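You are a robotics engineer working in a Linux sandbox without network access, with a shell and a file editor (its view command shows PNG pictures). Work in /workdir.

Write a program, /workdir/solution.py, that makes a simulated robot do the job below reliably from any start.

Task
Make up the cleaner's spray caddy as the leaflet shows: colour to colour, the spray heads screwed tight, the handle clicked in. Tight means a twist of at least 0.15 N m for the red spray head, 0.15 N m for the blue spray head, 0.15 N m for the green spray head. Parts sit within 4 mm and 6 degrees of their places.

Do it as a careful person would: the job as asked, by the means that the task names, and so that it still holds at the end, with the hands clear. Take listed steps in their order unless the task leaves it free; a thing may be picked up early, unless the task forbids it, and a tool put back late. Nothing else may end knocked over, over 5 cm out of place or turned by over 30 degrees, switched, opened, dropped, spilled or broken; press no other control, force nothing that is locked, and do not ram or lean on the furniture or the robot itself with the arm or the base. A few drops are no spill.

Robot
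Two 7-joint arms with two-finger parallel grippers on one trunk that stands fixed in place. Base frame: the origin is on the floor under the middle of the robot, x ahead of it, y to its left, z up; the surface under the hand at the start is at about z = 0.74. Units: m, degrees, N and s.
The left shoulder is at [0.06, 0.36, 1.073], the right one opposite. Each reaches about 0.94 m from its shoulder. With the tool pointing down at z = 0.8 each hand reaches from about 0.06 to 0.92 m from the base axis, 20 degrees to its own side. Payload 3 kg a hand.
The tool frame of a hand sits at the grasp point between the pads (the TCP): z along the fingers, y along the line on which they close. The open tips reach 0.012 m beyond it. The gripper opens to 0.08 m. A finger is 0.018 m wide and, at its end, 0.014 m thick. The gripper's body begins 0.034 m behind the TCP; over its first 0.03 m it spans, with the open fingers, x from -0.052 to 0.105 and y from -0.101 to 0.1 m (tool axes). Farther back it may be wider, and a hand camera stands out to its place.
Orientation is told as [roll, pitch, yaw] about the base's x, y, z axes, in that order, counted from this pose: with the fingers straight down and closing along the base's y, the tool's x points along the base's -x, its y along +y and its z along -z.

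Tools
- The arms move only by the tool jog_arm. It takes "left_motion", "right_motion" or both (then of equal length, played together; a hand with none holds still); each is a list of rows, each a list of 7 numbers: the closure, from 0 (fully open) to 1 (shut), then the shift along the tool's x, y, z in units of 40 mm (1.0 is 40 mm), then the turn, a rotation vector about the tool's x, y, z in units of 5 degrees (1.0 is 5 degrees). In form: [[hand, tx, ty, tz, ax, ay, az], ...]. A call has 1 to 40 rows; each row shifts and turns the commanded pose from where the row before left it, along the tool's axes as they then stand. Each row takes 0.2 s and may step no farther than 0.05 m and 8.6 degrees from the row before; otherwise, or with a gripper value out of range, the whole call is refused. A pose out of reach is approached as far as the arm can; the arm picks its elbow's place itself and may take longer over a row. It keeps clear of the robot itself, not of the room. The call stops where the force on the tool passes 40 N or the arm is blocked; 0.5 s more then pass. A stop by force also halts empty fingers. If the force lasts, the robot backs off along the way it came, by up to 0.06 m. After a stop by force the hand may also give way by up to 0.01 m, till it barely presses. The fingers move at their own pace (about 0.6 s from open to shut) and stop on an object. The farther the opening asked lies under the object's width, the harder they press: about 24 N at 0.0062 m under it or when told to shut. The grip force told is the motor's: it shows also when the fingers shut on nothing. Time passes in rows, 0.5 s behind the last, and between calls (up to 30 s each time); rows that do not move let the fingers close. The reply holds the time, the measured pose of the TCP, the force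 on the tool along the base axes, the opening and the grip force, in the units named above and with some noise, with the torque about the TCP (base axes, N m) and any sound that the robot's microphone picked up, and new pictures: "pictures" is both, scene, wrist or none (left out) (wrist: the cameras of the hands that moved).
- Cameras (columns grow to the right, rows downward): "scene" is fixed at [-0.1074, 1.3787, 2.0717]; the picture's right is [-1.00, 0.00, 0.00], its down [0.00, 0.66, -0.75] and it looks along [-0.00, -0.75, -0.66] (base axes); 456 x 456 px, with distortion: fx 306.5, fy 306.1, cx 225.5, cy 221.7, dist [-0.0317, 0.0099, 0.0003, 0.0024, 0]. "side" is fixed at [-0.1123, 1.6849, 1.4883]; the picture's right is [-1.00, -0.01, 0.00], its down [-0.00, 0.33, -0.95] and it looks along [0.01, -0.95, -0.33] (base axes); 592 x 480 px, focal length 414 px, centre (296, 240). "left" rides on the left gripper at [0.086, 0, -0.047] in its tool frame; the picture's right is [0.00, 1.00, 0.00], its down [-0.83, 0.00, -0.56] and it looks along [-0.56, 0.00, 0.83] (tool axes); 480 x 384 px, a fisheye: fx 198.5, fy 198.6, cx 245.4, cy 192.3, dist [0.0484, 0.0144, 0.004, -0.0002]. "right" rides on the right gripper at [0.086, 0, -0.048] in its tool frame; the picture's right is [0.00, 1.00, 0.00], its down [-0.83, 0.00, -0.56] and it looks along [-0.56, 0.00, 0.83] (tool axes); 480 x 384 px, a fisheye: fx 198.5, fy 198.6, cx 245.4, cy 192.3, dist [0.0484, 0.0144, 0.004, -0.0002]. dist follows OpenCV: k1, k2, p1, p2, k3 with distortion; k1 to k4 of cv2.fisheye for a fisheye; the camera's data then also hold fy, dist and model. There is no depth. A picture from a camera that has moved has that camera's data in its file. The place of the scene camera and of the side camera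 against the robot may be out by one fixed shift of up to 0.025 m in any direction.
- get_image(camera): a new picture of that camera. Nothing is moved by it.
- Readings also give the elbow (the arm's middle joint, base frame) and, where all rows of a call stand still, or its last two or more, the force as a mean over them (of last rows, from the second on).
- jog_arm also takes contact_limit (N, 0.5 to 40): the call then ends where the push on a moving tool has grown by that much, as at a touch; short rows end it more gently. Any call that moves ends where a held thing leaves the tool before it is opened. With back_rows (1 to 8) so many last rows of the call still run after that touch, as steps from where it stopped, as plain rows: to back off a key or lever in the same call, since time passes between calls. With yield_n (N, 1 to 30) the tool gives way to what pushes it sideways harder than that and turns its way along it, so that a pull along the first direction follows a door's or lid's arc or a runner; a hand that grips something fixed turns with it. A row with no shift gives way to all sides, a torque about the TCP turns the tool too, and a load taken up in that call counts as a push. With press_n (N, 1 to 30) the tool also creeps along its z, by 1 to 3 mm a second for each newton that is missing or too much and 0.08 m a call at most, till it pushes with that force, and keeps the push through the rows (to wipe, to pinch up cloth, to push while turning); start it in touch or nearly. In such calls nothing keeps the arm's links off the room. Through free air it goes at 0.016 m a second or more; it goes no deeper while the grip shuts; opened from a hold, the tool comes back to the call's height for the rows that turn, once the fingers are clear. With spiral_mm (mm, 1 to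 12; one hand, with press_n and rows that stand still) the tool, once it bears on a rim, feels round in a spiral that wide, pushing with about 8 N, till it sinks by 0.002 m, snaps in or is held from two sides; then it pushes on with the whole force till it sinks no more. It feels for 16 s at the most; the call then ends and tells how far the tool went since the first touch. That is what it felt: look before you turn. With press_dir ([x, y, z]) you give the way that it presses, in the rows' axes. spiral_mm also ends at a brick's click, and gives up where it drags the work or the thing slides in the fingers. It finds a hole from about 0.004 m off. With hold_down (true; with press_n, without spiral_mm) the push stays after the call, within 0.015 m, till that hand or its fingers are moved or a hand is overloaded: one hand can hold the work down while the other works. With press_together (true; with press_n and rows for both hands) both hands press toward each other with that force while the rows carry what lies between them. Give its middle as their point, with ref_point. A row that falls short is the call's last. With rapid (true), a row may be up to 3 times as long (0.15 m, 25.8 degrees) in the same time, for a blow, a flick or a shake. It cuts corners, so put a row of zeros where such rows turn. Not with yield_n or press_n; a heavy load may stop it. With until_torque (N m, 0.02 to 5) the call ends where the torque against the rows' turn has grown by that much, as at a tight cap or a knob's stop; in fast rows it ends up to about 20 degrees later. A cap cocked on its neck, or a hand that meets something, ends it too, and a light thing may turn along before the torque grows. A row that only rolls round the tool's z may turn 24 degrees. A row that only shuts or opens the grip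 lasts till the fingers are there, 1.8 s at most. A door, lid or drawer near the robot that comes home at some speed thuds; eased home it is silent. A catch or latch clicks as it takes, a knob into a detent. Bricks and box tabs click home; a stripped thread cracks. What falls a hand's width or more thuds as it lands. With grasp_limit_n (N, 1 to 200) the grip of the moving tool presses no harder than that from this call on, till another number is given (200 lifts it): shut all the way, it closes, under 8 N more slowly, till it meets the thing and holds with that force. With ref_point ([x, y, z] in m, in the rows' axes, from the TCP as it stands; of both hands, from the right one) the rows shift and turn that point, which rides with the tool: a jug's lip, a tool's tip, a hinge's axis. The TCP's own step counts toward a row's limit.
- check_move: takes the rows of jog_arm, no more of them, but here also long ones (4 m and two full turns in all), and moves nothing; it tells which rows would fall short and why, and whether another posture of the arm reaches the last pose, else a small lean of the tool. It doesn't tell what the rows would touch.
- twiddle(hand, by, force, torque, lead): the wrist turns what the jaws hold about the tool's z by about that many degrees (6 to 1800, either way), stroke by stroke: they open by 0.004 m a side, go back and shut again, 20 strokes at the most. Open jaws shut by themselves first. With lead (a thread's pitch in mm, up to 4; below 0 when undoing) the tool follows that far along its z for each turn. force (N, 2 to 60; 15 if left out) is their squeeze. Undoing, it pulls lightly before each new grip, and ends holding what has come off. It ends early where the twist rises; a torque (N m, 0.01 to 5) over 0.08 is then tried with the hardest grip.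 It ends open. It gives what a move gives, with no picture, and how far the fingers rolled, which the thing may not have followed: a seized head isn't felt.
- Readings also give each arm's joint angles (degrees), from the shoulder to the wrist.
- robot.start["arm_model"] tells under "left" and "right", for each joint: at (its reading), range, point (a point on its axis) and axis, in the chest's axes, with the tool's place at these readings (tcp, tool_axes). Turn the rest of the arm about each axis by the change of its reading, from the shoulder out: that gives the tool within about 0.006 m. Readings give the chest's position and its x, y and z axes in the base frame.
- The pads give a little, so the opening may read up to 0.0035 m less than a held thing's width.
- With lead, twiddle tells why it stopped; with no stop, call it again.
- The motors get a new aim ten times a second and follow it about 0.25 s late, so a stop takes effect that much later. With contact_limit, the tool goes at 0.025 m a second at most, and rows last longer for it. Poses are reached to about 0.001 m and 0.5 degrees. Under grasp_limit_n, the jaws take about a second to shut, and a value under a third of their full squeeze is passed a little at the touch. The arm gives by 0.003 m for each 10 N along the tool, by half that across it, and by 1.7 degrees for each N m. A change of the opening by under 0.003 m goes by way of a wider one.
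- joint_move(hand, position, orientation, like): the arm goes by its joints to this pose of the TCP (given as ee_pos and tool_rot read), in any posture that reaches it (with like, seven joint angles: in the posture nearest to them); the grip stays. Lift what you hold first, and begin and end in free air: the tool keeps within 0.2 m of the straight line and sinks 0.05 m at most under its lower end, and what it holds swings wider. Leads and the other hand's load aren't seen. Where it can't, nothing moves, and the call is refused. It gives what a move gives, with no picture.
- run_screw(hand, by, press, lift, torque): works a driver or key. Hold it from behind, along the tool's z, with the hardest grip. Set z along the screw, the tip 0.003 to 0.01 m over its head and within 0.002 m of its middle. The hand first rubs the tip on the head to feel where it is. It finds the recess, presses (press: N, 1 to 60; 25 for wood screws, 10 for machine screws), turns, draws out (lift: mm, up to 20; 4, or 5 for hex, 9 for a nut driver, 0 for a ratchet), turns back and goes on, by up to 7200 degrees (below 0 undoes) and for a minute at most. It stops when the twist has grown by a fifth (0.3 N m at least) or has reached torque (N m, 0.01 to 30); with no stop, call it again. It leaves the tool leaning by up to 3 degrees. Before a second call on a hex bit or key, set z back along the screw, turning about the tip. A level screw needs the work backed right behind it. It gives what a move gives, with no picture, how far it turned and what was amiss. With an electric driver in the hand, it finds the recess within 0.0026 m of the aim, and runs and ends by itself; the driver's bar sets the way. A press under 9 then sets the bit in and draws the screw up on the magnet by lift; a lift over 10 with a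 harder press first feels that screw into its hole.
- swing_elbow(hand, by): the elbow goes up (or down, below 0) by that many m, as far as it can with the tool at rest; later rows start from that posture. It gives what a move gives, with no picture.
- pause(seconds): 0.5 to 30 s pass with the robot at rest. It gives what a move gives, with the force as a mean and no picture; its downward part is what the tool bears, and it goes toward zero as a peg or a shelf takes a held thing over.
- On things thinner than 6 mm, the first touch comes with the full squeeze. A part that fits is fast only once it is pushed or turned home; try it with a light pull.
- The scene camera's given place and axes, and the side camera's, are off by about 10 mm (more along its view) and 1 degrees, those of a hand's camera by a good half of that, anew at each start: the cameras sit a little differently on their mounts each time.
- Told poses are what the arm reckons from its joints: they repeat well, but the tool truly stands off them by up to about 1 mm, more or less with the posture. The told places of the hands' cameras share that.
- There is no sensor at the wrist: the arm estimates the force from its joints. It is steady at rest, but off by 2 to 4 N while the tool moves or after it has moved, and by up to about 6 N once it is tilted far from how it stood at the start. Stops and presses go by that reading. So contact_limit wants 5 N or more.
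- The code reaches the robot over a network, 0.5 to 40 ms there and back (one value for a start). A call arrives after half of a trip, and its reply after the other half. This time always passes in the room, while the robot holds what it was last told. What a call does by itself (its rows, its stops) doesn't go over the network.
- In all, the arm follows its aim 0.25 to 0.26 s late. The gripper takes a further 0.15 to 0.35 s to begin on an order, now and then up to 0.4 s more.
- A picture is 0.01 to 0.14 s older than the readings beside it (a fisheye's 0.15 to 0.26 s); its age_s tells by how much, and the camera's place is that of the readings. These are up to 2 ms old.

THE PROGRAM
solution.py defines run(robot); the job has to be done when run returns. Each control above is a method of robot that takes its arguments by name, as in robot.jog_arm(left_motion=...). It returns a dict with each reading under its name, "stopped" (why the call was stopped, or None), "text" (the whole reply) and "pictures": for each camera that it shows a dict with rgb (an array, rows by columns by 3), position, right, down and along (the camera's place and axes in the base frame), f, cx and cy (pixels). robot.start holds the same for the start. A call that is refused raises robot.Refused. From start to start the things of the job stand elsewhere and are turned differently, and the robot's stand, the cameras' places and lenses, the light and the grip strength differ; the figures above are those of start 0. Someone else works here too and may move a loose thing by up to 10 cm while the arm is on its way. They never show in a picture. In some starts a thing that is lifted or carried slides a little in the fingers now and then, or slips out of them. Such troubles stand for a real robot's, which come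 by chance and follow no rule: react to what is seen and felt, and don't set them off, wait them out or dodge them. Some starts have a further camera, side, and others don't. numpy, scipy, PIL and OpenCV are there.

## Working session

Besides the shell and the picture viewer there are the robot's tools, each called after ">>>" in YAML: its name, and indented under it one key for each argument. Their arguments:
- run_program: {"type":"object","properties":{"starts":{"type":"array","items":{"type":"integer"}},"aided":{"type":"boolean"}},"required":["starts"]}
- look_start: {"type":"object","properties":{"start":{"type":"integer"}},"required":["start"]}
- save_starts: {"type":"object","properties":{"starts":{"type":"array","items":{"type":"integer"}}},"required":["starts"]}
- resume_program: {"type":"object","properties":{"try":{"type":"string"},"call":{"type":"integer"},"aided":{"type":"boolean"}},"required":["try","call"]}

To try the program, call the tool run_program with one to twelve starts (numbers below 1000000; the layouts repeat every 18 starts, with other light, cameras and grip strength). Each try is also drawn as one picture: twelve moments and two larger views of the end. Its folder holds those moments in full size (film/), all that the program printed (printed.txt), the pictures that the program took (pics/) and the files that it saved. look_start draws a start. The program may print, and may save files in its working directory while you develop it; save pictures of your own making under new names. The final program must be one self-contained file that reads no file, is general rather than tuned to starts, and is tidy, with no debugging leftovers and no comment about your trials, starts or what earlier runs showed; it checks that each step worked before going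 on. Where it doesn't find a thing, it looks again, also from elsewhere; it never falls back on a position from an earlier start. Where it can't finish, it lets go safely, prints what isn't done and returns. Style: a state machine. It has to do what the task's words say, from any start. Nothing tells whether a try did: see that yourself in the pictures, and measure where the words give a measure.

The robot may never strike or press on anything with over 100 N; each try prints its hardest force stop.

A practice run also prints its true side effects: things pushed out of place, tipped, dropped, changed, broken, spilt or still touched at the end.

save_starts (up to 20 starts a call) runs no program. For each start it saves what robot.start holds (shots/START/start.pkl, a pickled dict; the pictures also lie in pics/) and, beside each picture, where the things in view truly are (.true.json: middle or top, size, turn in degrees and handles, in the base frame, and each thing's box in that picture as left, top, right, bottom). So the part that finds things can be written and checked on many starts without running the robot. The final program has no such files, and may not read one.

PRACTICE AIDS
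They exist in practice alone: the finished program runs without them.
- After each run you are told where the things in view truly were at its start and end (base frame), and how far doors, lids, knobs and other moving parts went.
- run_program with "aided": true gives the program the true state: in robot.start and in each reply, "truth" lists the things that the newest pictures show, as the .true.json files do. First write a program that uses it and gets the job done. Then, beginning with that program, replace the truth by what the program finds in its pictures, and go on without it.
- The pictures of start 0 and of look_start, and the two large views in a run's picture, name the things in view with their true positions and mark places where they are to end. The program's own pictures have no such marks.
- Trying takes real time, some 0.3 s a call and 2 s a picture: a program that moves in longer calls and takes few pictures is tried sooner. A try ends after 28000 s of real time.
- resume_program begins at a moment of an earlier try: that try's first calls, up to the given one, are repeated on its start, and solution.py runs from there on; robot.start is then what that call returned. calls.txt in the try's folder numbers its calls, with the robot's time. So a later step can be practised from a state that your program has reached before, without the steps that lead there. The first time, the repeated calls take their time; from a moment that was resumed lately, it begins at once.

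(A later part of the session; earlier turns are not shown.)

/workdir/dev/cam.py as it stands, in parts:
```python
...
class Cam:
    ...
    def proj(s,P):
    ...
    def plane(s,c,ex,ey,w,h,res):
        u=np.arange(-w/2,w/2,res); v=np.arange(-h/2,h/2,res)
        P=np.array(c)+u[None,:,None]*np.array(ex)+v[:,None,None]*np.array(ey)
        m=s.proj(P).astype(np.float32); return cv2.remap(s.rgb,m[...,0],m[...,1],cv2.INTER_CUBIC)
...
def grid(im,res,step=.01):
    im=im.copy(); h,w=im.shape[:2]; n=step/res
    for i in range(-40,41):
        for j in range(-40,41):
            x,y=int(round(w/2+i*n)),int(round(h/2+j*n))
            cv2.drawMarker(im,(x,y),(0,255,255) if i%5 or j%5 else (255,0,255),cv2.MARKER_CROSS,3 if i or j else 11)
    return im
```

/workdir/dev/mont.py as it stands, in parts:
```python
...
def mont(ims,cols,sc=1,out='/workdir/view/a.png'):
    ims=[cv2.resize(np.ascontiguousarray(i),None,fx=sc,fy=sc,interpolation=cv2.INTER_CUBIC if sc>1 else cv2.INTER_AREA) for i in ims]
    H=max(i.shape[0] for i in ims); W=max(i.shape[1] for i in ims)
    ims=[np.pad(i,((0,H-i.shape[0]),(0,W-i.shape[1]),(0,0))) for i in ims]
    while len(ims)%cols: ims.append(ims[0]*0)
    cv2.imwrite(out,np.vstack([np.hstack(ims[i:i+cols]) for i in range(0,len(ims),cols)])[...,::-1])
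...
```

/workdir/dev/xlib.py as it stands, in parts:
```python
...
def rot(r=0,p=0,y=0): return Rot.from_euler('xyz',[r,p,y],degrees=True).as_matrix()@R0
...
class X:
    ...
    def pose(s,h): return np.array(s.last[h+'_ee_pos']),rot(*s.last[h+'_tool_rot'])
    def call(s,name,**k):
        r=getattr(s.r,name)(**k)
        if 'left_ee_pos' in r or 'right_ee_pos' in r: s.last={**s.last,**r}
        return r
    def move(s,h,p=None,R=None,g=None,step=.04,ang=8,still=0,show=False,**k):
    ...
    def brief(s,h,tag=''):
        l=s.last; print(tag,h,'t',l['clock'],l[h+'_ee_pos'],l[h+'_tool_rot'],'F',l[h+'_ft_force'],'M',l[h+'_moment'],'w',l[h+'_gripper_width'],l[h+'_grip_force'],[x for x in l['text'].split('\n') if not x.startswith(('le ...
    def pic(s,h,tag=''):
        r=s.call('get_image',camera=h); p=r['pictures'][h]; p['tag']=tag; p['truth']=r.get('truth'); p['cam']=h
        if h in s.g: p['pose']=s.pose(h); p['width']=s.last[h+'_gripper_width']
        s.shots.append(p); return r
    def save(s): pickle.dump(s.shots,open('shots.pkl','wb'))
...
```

View /workdir/view/a.png

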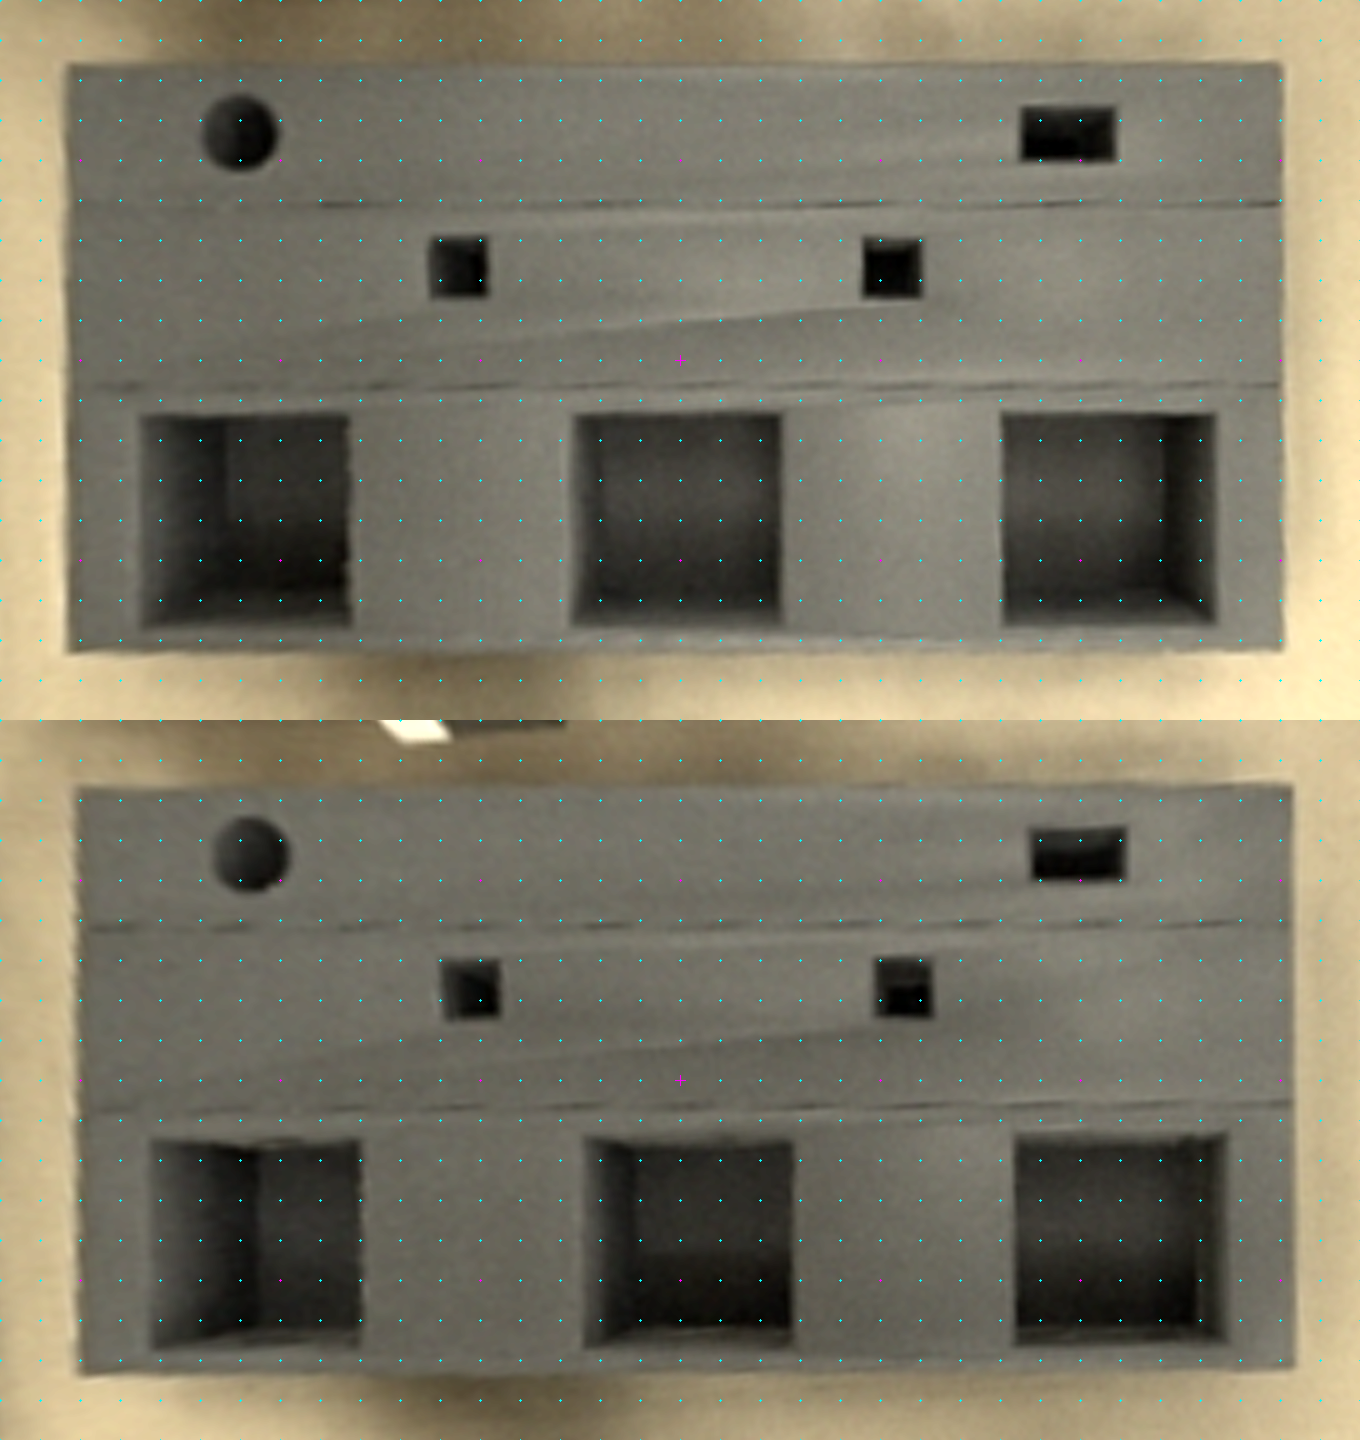

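```bash
cd /workdir/dev; cat > ba.py <<'E'
from cam import *; import pickle,sys; from mont import mont
from scipy.spatial.transform import Rotation as Rot
from scipy.optimize import least_squares
from scipy.ndimage import map_coordinates, gaussian_filter1d
def corr(c,m):
    d=Cam(c.p); d.o=c.o+c.R@m[:3]; d.R=c.R@Rot.from_rotvec(m[3:]).as_matrix(); return d
G0=np.array([.110,-.042,.027,.055,.023,.0076,-.111,.057,.0097,.1,.057,.0122,.007])
def model(g):
    P=[];N=[];K=[]
    def rect(cx,cy,a,b,sg,na,nb,k):
        for s in(-1,1):
            for t in np.linspace(-1,1,na)*(a-.003): P.append([cx+t,cy+s*b,0]);N.append([0,s*sg,0]);K.append(k)
            for t in np.linspace(-1,1,nb)*(b-.003): P.append([cx+s*a,cy+t,0]);N.append([s*sg,0,0]);K.append(k)
    rect(0,0,.155,.075,1,50,25,0)
    for i in(-1,0,1): rect(i*g[0],g[1],g[2],g[2],-1,10,10,1)
    for i in(-1,1): rect(i*g[3],g[4],g[5],g[5],-1,4,4,2)
    for a in np.arange(16)/16*2*np.pi: P.append([g[6]+g[8]*np.cos(a),g[7]+g[8]*np.sin(a),0]);N.append([-np.cos(a),-np.sin(a),0]);K.append(3)
    rect(g[9],g[10],g[11],g[12],-1,6,3,4)
    return np.array(P),np.array(N,float),np.array(K)
def world(x,g):
    P,N,K=model(g); R=Rot.from_euler('z',x[2]).as_matrix(); return P@R.T+[x[0],x[1],.782+x[3]],N@R.T,K
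def fit(S,x0,free=True):
    x=np.r_[x0,0,np.zeros(12),0,0,G0]
    for it,rng in enumerate((6,4,3,2,2)):
        obs=[]
        P,N,K=world(x,x[18:])
        for c0 in S:
            h=int(c0.p['cam']=='right'); c=corr(c0,x[4+6*h:10+6*h])
            uv=c.proj(P); T=np.cross(N,[0,0,1]); t=c.proj(P+T*1e-4)-uv; n=np.c_[t[:,1],-t[:,0]]; n/=np.linalg.norm(n,axis=1)[:,None]; n*=np.sign(((c.proj(P+N*1e-4)-uv)*n).sum(1))[:,None]
            s=np.arange(-rng-1,rng+1.01,.25); q=uv[:,None]+s[None,:,None]*n[:,None]
            g=c.rgb.astype(float).mean(2); pr=map_coordinates(g,[q[...,1],q[...,0]],order=3)
            d=gaussian_filter1d(pr,2.5,axis=1,order=1)*4*np.where(K==0,1,-1)[:,None]
            j=d[:,1:-1].argmax(1)+1; i=np.arange(len(j)); a,b,e=d[i,j-1],d[i,j],d[i,j+1]; off=s[j]+.25*.5*(a-e)/(a-2*b+e-1e-9)
            occ=((c.o-P)*N).sum(1)<0
            ok=(b>3)&(abs(off)<rng)&(uv[:,1]<250)&(occ|(K>=2))
            obs.append((c0,h,ok,(uv+off[:,None]*n)[ok],n[ok],occ[ok]))
        def res(x,each=False):
            P,N,K=world(x,x[18:]); r=[]
            for c0,h,ok,q,n,occ in obs:
                r.append(((corr(c0,x[4+6*h:10+6*h]).proj(P[ok])-q)*n).sum(1)+x[16]*np.where(K[ok]==0,1,-1)+x[17]*~occ)
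            if each: return r
            return np.r_[np.concatenate(r),(x[18:]-G0)*(1e1 if free else 1e6),x[4:16]*10,x[3]*100]
        x=least_squares(res,x,loss='cauchy',f_scale=.3,x_scale=np.r_[[1e-3]*16,1,1,[1e-3]*13]).x
    np.set_printoptions(precision=2,suppress=True,linewidth=160)
    print('pose',x[:2]*1e3,np.degrees(x[2]),x[3]*1e3,'bias',x[16:18]); print('L',x[4:7]*1e3,np.degrees(x[7:10]),'R',x[10:13]*1e3,np.degrees(x[13:16])); print('G',x[18:]*1e3)
    print(np.array([np.median(abs(r)) for r in res(x,True)]))
    return x
if __name__=='__main__':
    P=pickle.load(open('../runs/004_start10/shots.pkl','rb'))
    x=fit([Cam(p) for i,p in enumerate(P) if p['tag']=='caddy' and i not in(2,3)],[.625,-.024,np.radians(177)])
    np.save('cal10.npy',x)
E
python3 ba.py
```

```text
pose [625.54 -24.44] 176.7197424722188 -1.0579051560006127 bias [ 0.21 -0.27]
L [ 0.97 -0.75 -4.26] [-0.12 -0.12  0.3 ] R [ 4.23  2.08 -0.55] [ 0.24  0.05 -0.29]
G [ 110.18  -41.23   26.78   55.25   22.79    6.99 -110.7    56.77    9.08   99.94   56.59   11.64    6.23]
[0.33 0.29 0.19 0.34 0.23 0.21 0.14 0.3  0.5  0.2  0.22 0.22 0.61]
```

```bash
cd /workdir/dev; python3 -c "
from ba import *
x=np.load('cal10.npy')
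P=pickle.load(open('../runs/004_start10/shots.pkl','rb'))
S=[corr(Cam(p),x[10:16] if p['cam']=='right' else x[4:10]) for p in P]
def pl(i,c,ex,w,h,res=.00016,g=1.7):
    print(i,S[i].o.round(3))
    return grid(np.clip(S[i].plane(c,ex,[0,0,-1],w,h,res)*g,0,255).astype(np.uint8),res)
ims=[pl(31,[.6575,-.175,.82],[-1,0,0],.05,.16),pl(32,[.7875,-.175,.82],[-1,0,0],.05,.16),pl(36,[.695,-.26,.82],[1,0,0],.06,.16),pl(37,[.8,-.26,.82],[1,0,0],.12,.16)]
cv2.imwrite('../view/a.png',np.hstack(ims)[...,::-1])
def d(a): a=np.radians(a); return np.array([np.cos(a),np.sin(a),0])
ims=[pl(22,np.array([.519,.26,.82])+d(49)*.026,d(139),.07,.16),pl(24,[.519,.26,.82],d(-131),.07,.16),np.vstack([pl(17,[.703,.453,.77],d(216),.1,.08),pl(18,[.703,.453,.77],d(216),.1,.08)])]
cv2.imwrite('../view/b.png',np.hstack(ims)[...,::-1])
"
```

```text
31 [ 0.663 -0.054  0.88 ]
32 [ 0.792 -0.055  0.89 ]
36 [ 0.641 -0.407  0.895]
37 [ 0.796 -0.405  0.874]
22 [0.639 0.377 0.887]
24 [0.402 0.379 0.888]
17 [0.576 0.523 0.838]
18 [0.676 0.536 0.837]
```

View /workdir/view/a.png

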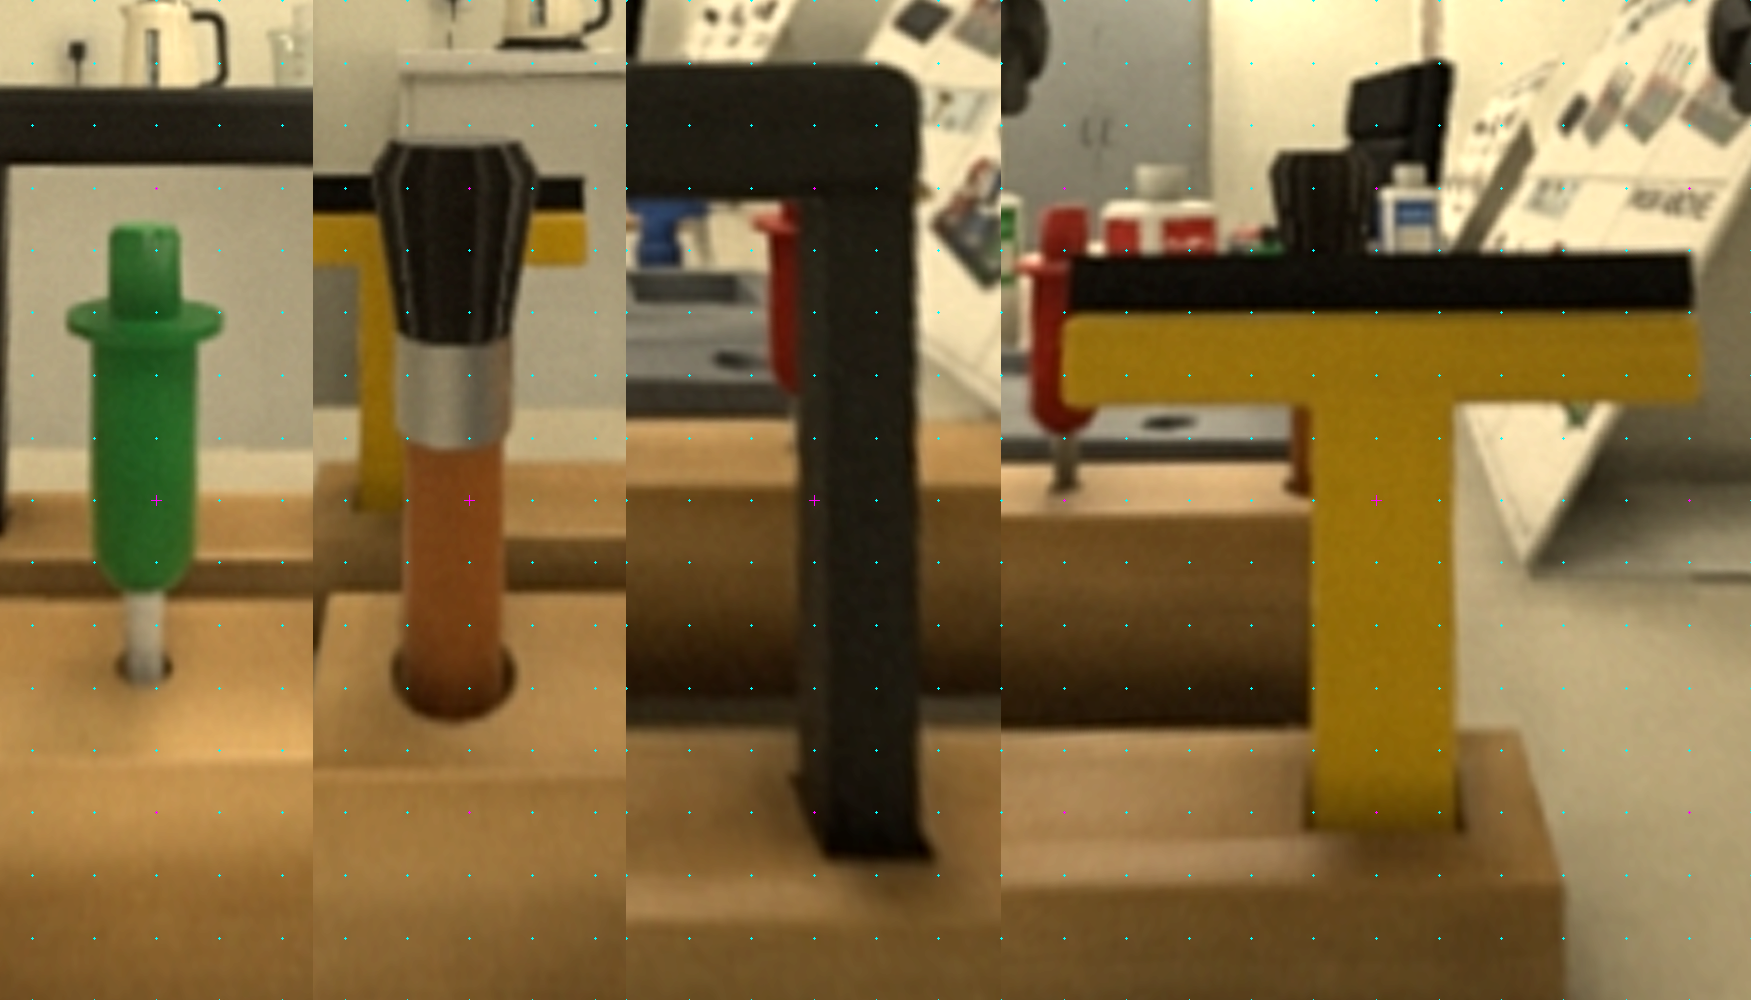

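View /workdir/view/b.png

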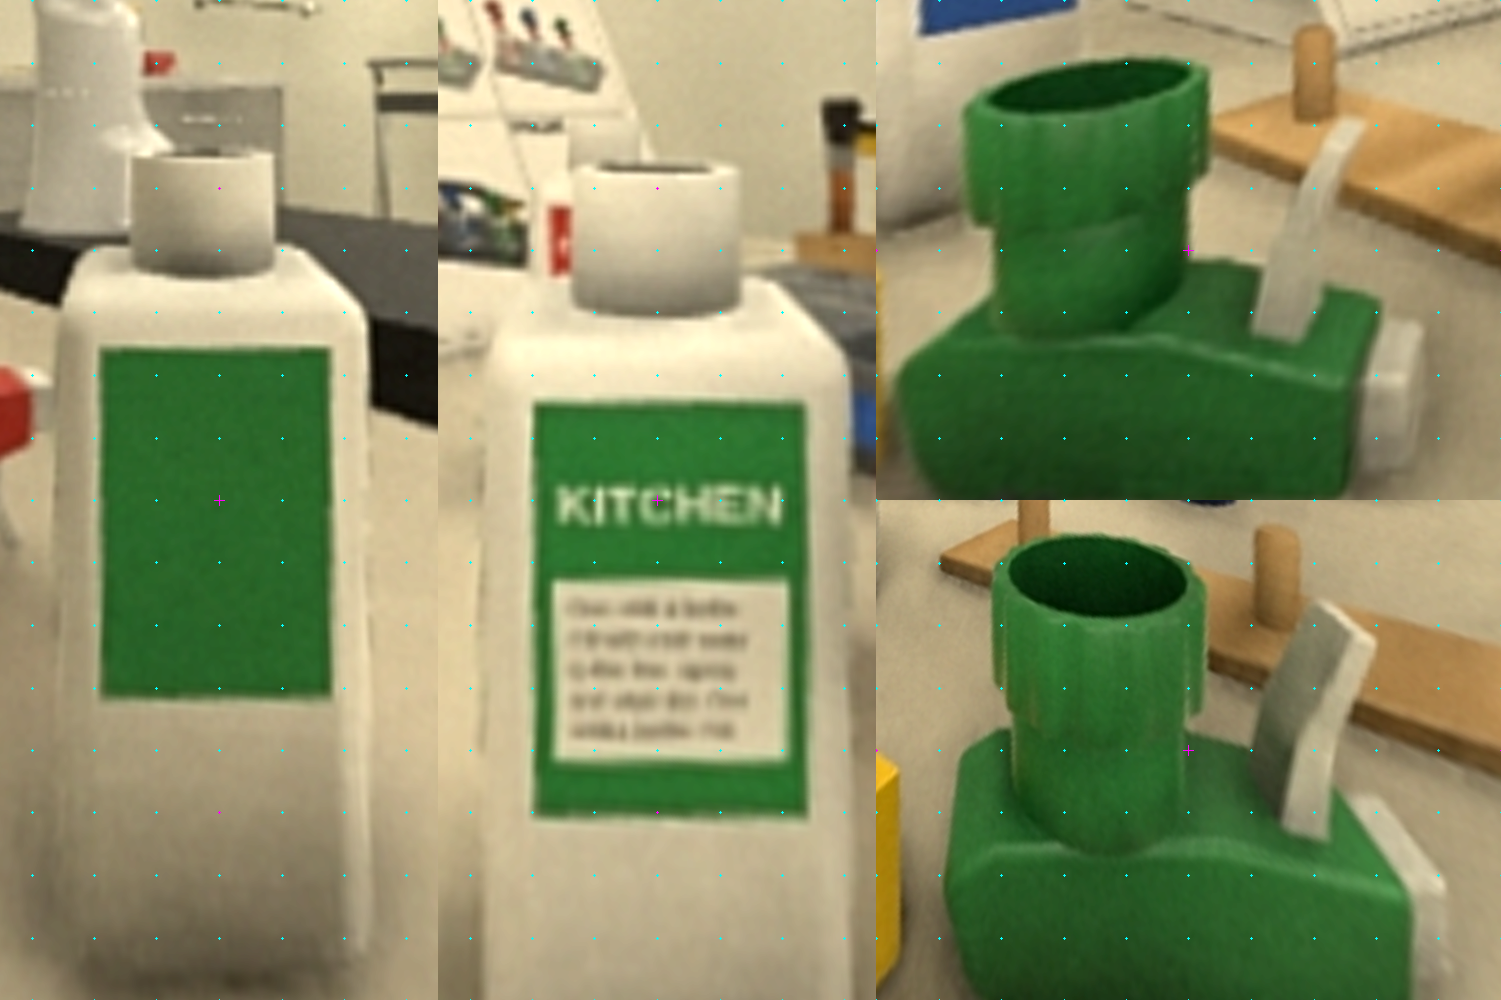

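```bash
cd /workdir; cat > dev/e4.py <<'E'
def run(robot):
    x=X(robot)
    def cam(h,c,R): x.move(h,np.array(c)-R@np.array([.086,0,-.047]),R,still=1)
    def aim(h,t,d,pitch,yaw,tag,off=-.56):
        R=rot(0,pitch,yaw); a=R@np.array([off,0,np.sqrt(1-off*off)]); x.move(h,np.array(t)-a*d-R@np.array([.086,0,-.047]),R); x.brief(h); x.pic(h,tag+'0'); x.call('pause',seconds=1); x.brief(h); x.pic(h,tag)
    x.move('left',[.5,.45,1.1],rot())
    C=np.array([.625,-.024,.782])
    x.move('right',[.6,-.1,1.1],rot())
    for dx,p,yw in ((-.08,10,-80),(0,25,0),(-.08,25,90),(-.05,0,170),(0,0,60)):
        aim('right',C+[dx,0,0],.24,p,yw,'caddy')
    for i in range(3):
        x.call('jog_arm',right_motion=[[0,0,0,0,0,0,0]]); x.brief('right','zero')
    for i in range(3):
        x.call('jog_arm',right_motion=[[0,0.01,0,0,0,0,0]]); x.brief('right','.4mm')
    for i in range(2):
        x.call('jog_arm',right_motion=[[0,0,0,-1,0,0,0]]); x.brief('right','up')
        x.call('jog_arm',right_motion=[[0,0,0,1,0,0,0]]); x.brief('right','down')
    x.move('right',[.5,-.2,1.1],rot(0,0,90))
    cam('right',[.5,-.2,1.05],rot(0,-70,90))
    a=np.radians(-49-90); d=np.array([np.cos(a),np.sin(a),0]); H=np.array([.641,.411,.788])-d*.015
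    x.move('left',H+[0,0,.1],rot(0,0,-139)); r=x.pic('left','pre'); print([t for t in r['truth'] if t['name']=='green spray head'])
    x.move('left',H,step=.02); r=x.pic('left','at'); print([t for t in r['truth'] if t['name']=='green spray head'])
    x.move('left',g=1,still=3); x.brief('left','grip'); x.pic('left','grip')
    x.move('left',H+[0,0,.26],step=.02); x.brief('left','lift');x.pic('left','lift')
    for yw in (-180,-90,0):
        x.move('left',[.5,.2,1.0],rot(0,0,yw),still=3); x.brief('left'); x.pic('right','far'); x.shots[-1]['other']=x.pose('left')
    for yw in (0,-90,-180):
        x.move('left',[.5,.0,1.07],rot(0,0,yw),still=3); x.brief('left'); x.pic('right','near'); x.shots[-1]['other']=x.pose('left')
    x.move('left',H+[0,0,.26],rot(0,0,-139)); x.move('left',H,step=.02); x.move('left',g=0,still=3);x.move('left',H+[0,0,.26])
    x.move('left',[.5,.15,1.02],rot(0,0,-90),still=3); x.pic('right','far'); x.shots[-1]['other']=x.pose('left')
    x.save()
E
cat dev/xlib.py dev/e4.py > solution.py
```

```text
(no output)
```

>>> run_program:
  starts: [28]
  aided: true

```text
start 28: the program ran to its end; ended at 79 s after 60 calls; force stops 0; side effects: none; picture: runs/005_start28/film.png
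truly, at the start (base frame, m): spray caddy middle [0.625, -0.025, 0.761], turned 177.0 degrees; red label bottle middle [0.686, 0.119, 0.806], turned 46.0 degrees; red refill middle [0.722, -0.175, 0.803], turned -90.0 degrees; blue label bottle middle [0.851, 0.437, 0.806], turned 4.0 degrees; blue refill middle [0.592, -0.175, 0.803], turned -90.0 degrees; green label bottle middle [0.519, 0.26, 0.806], turned -131.0 degrees; green refill middle [0.658, -0.175, 0.803], turned -90.0 degrees; keyboard brush middle [0.787, -0.175, 0.81], turned -90.0 degrees; small yellow squeegee middle [0.8, -0.26, 0.801], turned 0.0 degrees; red spray head middle [0.515, 0.143, 0.769], turned -106.0 degrees; blue spray head middle [0.776, 0.214, 0.769], turned 45.0 degrees; green spray head middle [0.641, 0.411, 0.769], turned -49.0 degrees; black carrying handle middle [0.645, -0.26, 0.817], turned 0.0 degrees; thumb nut middle [0.625, 0.49, 0.748], turned 90.0 degrees; thumb nut middle [0.685, 0.49, 0.748], turned 90.0 degrees; white charger middle [0.64, 0.57, 0.775], turned 0.0 degrees
truly, at the end (base frame, m): spray caddy middle [0.625, -0.025, 0.761], turned 177.0 degrees; red label bottle middle [0.686, 0.119, 0.806], turned 46.0 degrees; red refill middle [0.722, -0.175, 0.803], turned -90.0 degrees; blue label bottle middle [0.851, 0.437, 0.806], turned 4.0 degrees; blue refill middle [0.592, -0.175, 0.803], turned -90.0 degrees; green label bottle middle [0.519, 0.26, 0.806], turned -131.0 degrees; green refill middle [0.658, -0.175, 0.803], turned -90.0 degrees; keyboard brush middle [0.787, -0.175, 0.81], turned -90.0 degrees; small yellow squeegee middle [0.8, -0.26, 0.801], turned 0.0 degrees; red spray head middle [0.515, 0.143, 0.769], turned -106.0 degrees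; blue spray head middle [0.776, 0.214, 0.769], turned 45.0 degrees; green spray head middle [0.641, 0.411, 0.769], turned -49.0 degrees; black carrying handle middle [0.645, -0.26, 0.817], turned 0.0 degrees
the tool's z of: [150.0, -210.0]"]
up right t 29.7 [0.601, -0.067, 0.9739] [-0.1, 0.2, 59.9] F [0.0, 0.2, -1.6] M [-0.1, 0.13, 0.05] w 0.0801 0.0 ["right joints allow a turn about the tool's z of: [150.0, -210.0]"]
down right t 30.6 [0.601, -0.0665, 0.9346] [-0.1, 0.2, 59.9] F [0.8, 0.8, -2.1] M [0.0, 0.0, 0.11] w 0.0801 0.0 ["right joints allow a turn about the tool's z of: [150.0, -210.0]"]
up right t 31.3 [0.6006, -0.0669, 0.9742] [-0.1, 0.2, 59.9] F [0.2, 0.3, -1.1] M [-0.05, 0.15, 0.15] w 0.0801 0.1 ["right joints allow a turn about the tool's z of: [150.0, -210.0]"]
down right t 32.1 [0.6007, -0.0671, 0.9346] [-0.1, 0.2, 60.0] F [0.1, 0.1, -2.2] M [-0.12, 0.14, 0.09] w 0.0801 0.0 ["right joints allow a turn about the tool's z of: [150.0, -210.0]"]
[{'name': 'green spray head', 'centre': [0.641, 0.411, 0.769], 'size': [0.034, 0.074, 0.058], 'yaw': -49.0, 'tilt': 0, 'foot_top_z': [0.74, 0.798]}]
[{'name': 'green spray head', 'centre': [0.641, 0.411, 0.769], 'size': [0.034, 0.074, 0.058], 'yaw': -49.0, 'tilt': 0, 'foot_top_z': [0.74, 0.798]}]
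grip left t 44.1 [0.6524, 0.4208, 0.7879] [-0.2, -0.2, -139.0] F [2.0, 0.8, 0.0] M [-0.05, 0.36, -0.01] w 0.0237 29.3 ["left joints allow a turn about the tool's z of: [100.0, -300.0]"]
lift left t 47.4 [0.6504, 0.4209, 1.0481] [-0.1, 0.0, -139.0] F [-0.1, 0.3, -0.2] M [0.01, 0.12, -0.11] w 0.0237 29.5 ["left joints allow a turn about the tool's z of: [60.0, -270.0]"]
 left t 50.0 [0.5002, 0.2002, 0.9999] [0.2, 0.2, -179.9] F [1.3, 1.0, 0.4] M [-0.06, 0.19, 0.07] w 0.0237 29.1 ["left joints allow a turn about the tool's z of: [50.0, -280.0]"]
 left t 53.5 [0.5003, 0.2002, 0.9998] [0.1, 0.1, -90.5] F [-0.3, 0.0, -0.1] M [-0.05, 0.04, 0.0] w 0.0237 28.8 ["left joints allow a turn about the tool's z of: [140.0, -190.0]"]
 left t 57.0 [0.5002, 0.2003, 1.0003] [0.3, 0.1, 0.3] F [-0.6, -0.2, 0.4] M [0.03, 0.02, 0.02] w 0.0237 28.6 ["left joints allow a turn about the tool's z of: [230.0, -100.0]"]
 left t 59.3 [0.5003, -0.0001, 1.0705] [0.1, 0.1, 0.1] F [-0.7, -0.2, 0.9] M [0.02, 0.07, 0.04] w 0.0237 29.0 ["left joints allow a turn about the tool's z of: [250.0, -70.0]"]
 left t 62.8 [0.5005, -0.0002, 1.07] [-0.2, -0.3, -89.7] F [-0.7, -0.2, -0.1] M [0.1, 0.14, -0.11] w 0.0237 29.1 ["left joints allow a turn about the tool's z of: [160.0, -160.0]"]
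 left t 66.3 [0.5011, 0.0002, 1.07] [0.1, 0.1, 179.8] F [-0.1, 0.1, -0.5] M [0.04, 0.02, 0.0] w 0.0237 29.1 ["left joints allow a turn about the tool's z of: [70.0, -250.0]"]
```

```bash
cd /workdir/dev; head -17 ../runs/005_start28/printed.txt | cut -c1-125; python3 -c "
from ba import *
P=pickle.load(open('../runs/005_start28/shots.pkl','rb'))
for tag in('caddy0','caddy'):
  x=fit([Cam(p) for i,p in enumerate(P) if p['tag']==tag],[.625,-.024,np.radians(177)],False)
S=[corr(Cam(p),x[10:16] if p['cam']=='right' else x[4:10]) for p in P]
def pl(s,dz,w,h,res,g=1.5):
    return grid(np.clip(s.plane(s.p['other'][0]+[0,0,dz],[1,0,0],[0,0,-1],w,h,res)*g,0,255).astype(np.uint8),res)
mont([pl(s,.05,.3,.26,.00045) for s in S if s.p['tag']=='far'],2)
mont([pl(s,0,.12,.12,.0002) for s in S if s.p['tag']=='near']+[s.rgb[::-1,::-1] for s in S if s.p['tag'] in('pre','at','lift')],3,out='../view/b.png')
print([s.o for s in S if s.p['tag']=='near'][0])
"
```

```text
 right t 5.5 [0.5405, -0.0026, 0.9391] [0.0, 10.1, -80.1] F [1.5, -0.4, 0.4] M [-0.01, 0.09, 0.1] w 0.0801 0.0 ["right joints
 right t 7.0 [0.5408, -0.0029, 0.9393] [0.0, 10.1, -80.0] F [0.6, 0.5, -0.8] M [-0.08, 0.02, 0.08] w 0.0801 0.1 []
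 right t 9.7 [0.6455, -0.024, 0.941] [0.2, 24.9, 0.4] F [0.0, 0.8, -0.2] M [-0.26, -0.02, 0.12] w 0.0801 0.1 ["right joints a
 right t 11.2 [0.6453, -0.0244, 0.9403] [0.0, 25.0, 0.1] F [0.5, 0.3, -0.8] M [-0.14, 0.09, 0.07] w 0.0801 0.1 []
 right t 14.1 [0.5454, -0.0036, 0.9399] [0.0, 25.1, 90.1] F [-1.4, 0.3, -0.1] M [-0.08, -0.06, 0.36] w 0.0801 0.0 ["right joi
 right t 15.6 [0.5453, -0.0034, 0.94] [0.1, 25.0, 89.9] F [-1.4, 1.8, 0.1] M [-0.24, -0.04, 0.37] w 0.0801 0.0 []
 right t 18.4 [0.6219, -0.0319, 0.9343] [-0.2, 0.1, 170.5] F [-0.2, -0.9, -1.1] M [-0.1, 0.11, 0.13] w 0.0801 0.0 ["right joi
 right t 19.9 [0.6223, -0.0322, 0.9344] [-0.3, 0.1, 170.2] F [-0.8, 0.6, -1.1] M [-0.25, 0.02, 0.14] w 0.0801 0.1 []
 right t 23.2 [0.6016, -0.0657, 0.9343] [-0.1, 0.2, 59.7] F [0.4, 0.5, -0.6] M [-0.04, 0.21, 0.2] w 0.0801 0.1 ["right joints
 right t 24.7 [0.6016, -0.0656, 0.9342] [-0.1, 0.2, 60.0] F [-0.2, 0.1, -0.7] M [-0.09, 0.12, 0.18] w 0.0801 0.0 []
zero right t 25.4 [0.6016, -0.0656, 0.9342] [-0.1, 0.2, 60.0] F [0.1, -0.1, -0.6] M [-0.05, 0.16, 0.19] w 0.0801 0.0 ["right 
zero right t 26.1 [0.6016, -0.0656, 0.9342] [-0.1, 0.2, 60.0] F [-0.1, -0.1, -0.5] M [-0.07, 0.12, 0.16] w 0.0801 0.0 ["right
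zero right t 26.9 [0.6016, -0.0656, 0.9342] [-0.1, 0.2, 60.0] F [-0.1, 0.1, -0.7] M [-0.08, 0.12, 0.17] w 0.0801 0.0 ["right 
.4mm right t 27.6 [0.6016, -0.0656, 0.9342] [-0.1, 0.2, 60.0] F [-0.2, 0.2, -0.8] M [-0.1, 0.12, 0.15] w 0.0801 0.0 ["right j
.4mm right t 28.3 [0.6006, -0.066, 0.9342] [-0.1, 0.2, 59.9] F [-0.3, -0.4, 0.4] M [-0.03, 0.09, 0.13] w 0.0801 0.1 ["right j
.4mm right t 29.0 [0.6012, -0.067, 0.9342] [-0.1, 0.2, 60.0] F [0.0, 0.2, 0.7] M [-0.02, 0.09, 0.08] w 0.0801 0.1 ["right joi
up right t 29.7 [0.601, -0.067, 0.9739] [-0.1, 0.2, 59.9] F [0.0, 0.2, -1.6] M [-0.1, 0.13, 0.05] w 0.0801 0.0 ["right joints
pose [625.61 -22.7 ] 177.43543627828572 2.6491121059267373 bias [0.06 0.52]
L [-0. -0. -0.] [ 0.  0. -0.] R [ 8.86  3.67 -1.5 ] [ 0.05  0.32 -0.87]
G [ 110.   -42.    27.    55.    23.     7.6 -111.    57.     9.7  100.    57.    12.2    7. ]
[0.15 0.4  0.31 0.63 0.3 ]
pose [625.85 -23.8 ] 176.66841577757387 0.052633526044294034 bias [-0.08  0.39]
L [ 0. -0. -0.] [ 0. -0. -0.] R [8.55 0.49 2.34] [-0.38  0.12 -0.25]
G [ 110.   -42.    27.    55.    23.     7.6 -111.    57.     9.7  100.    57.    12.2    7. ]
[0.15 0.21 0.24 0.21 0.19]
[ 0.49 -0.2   1.05]
```

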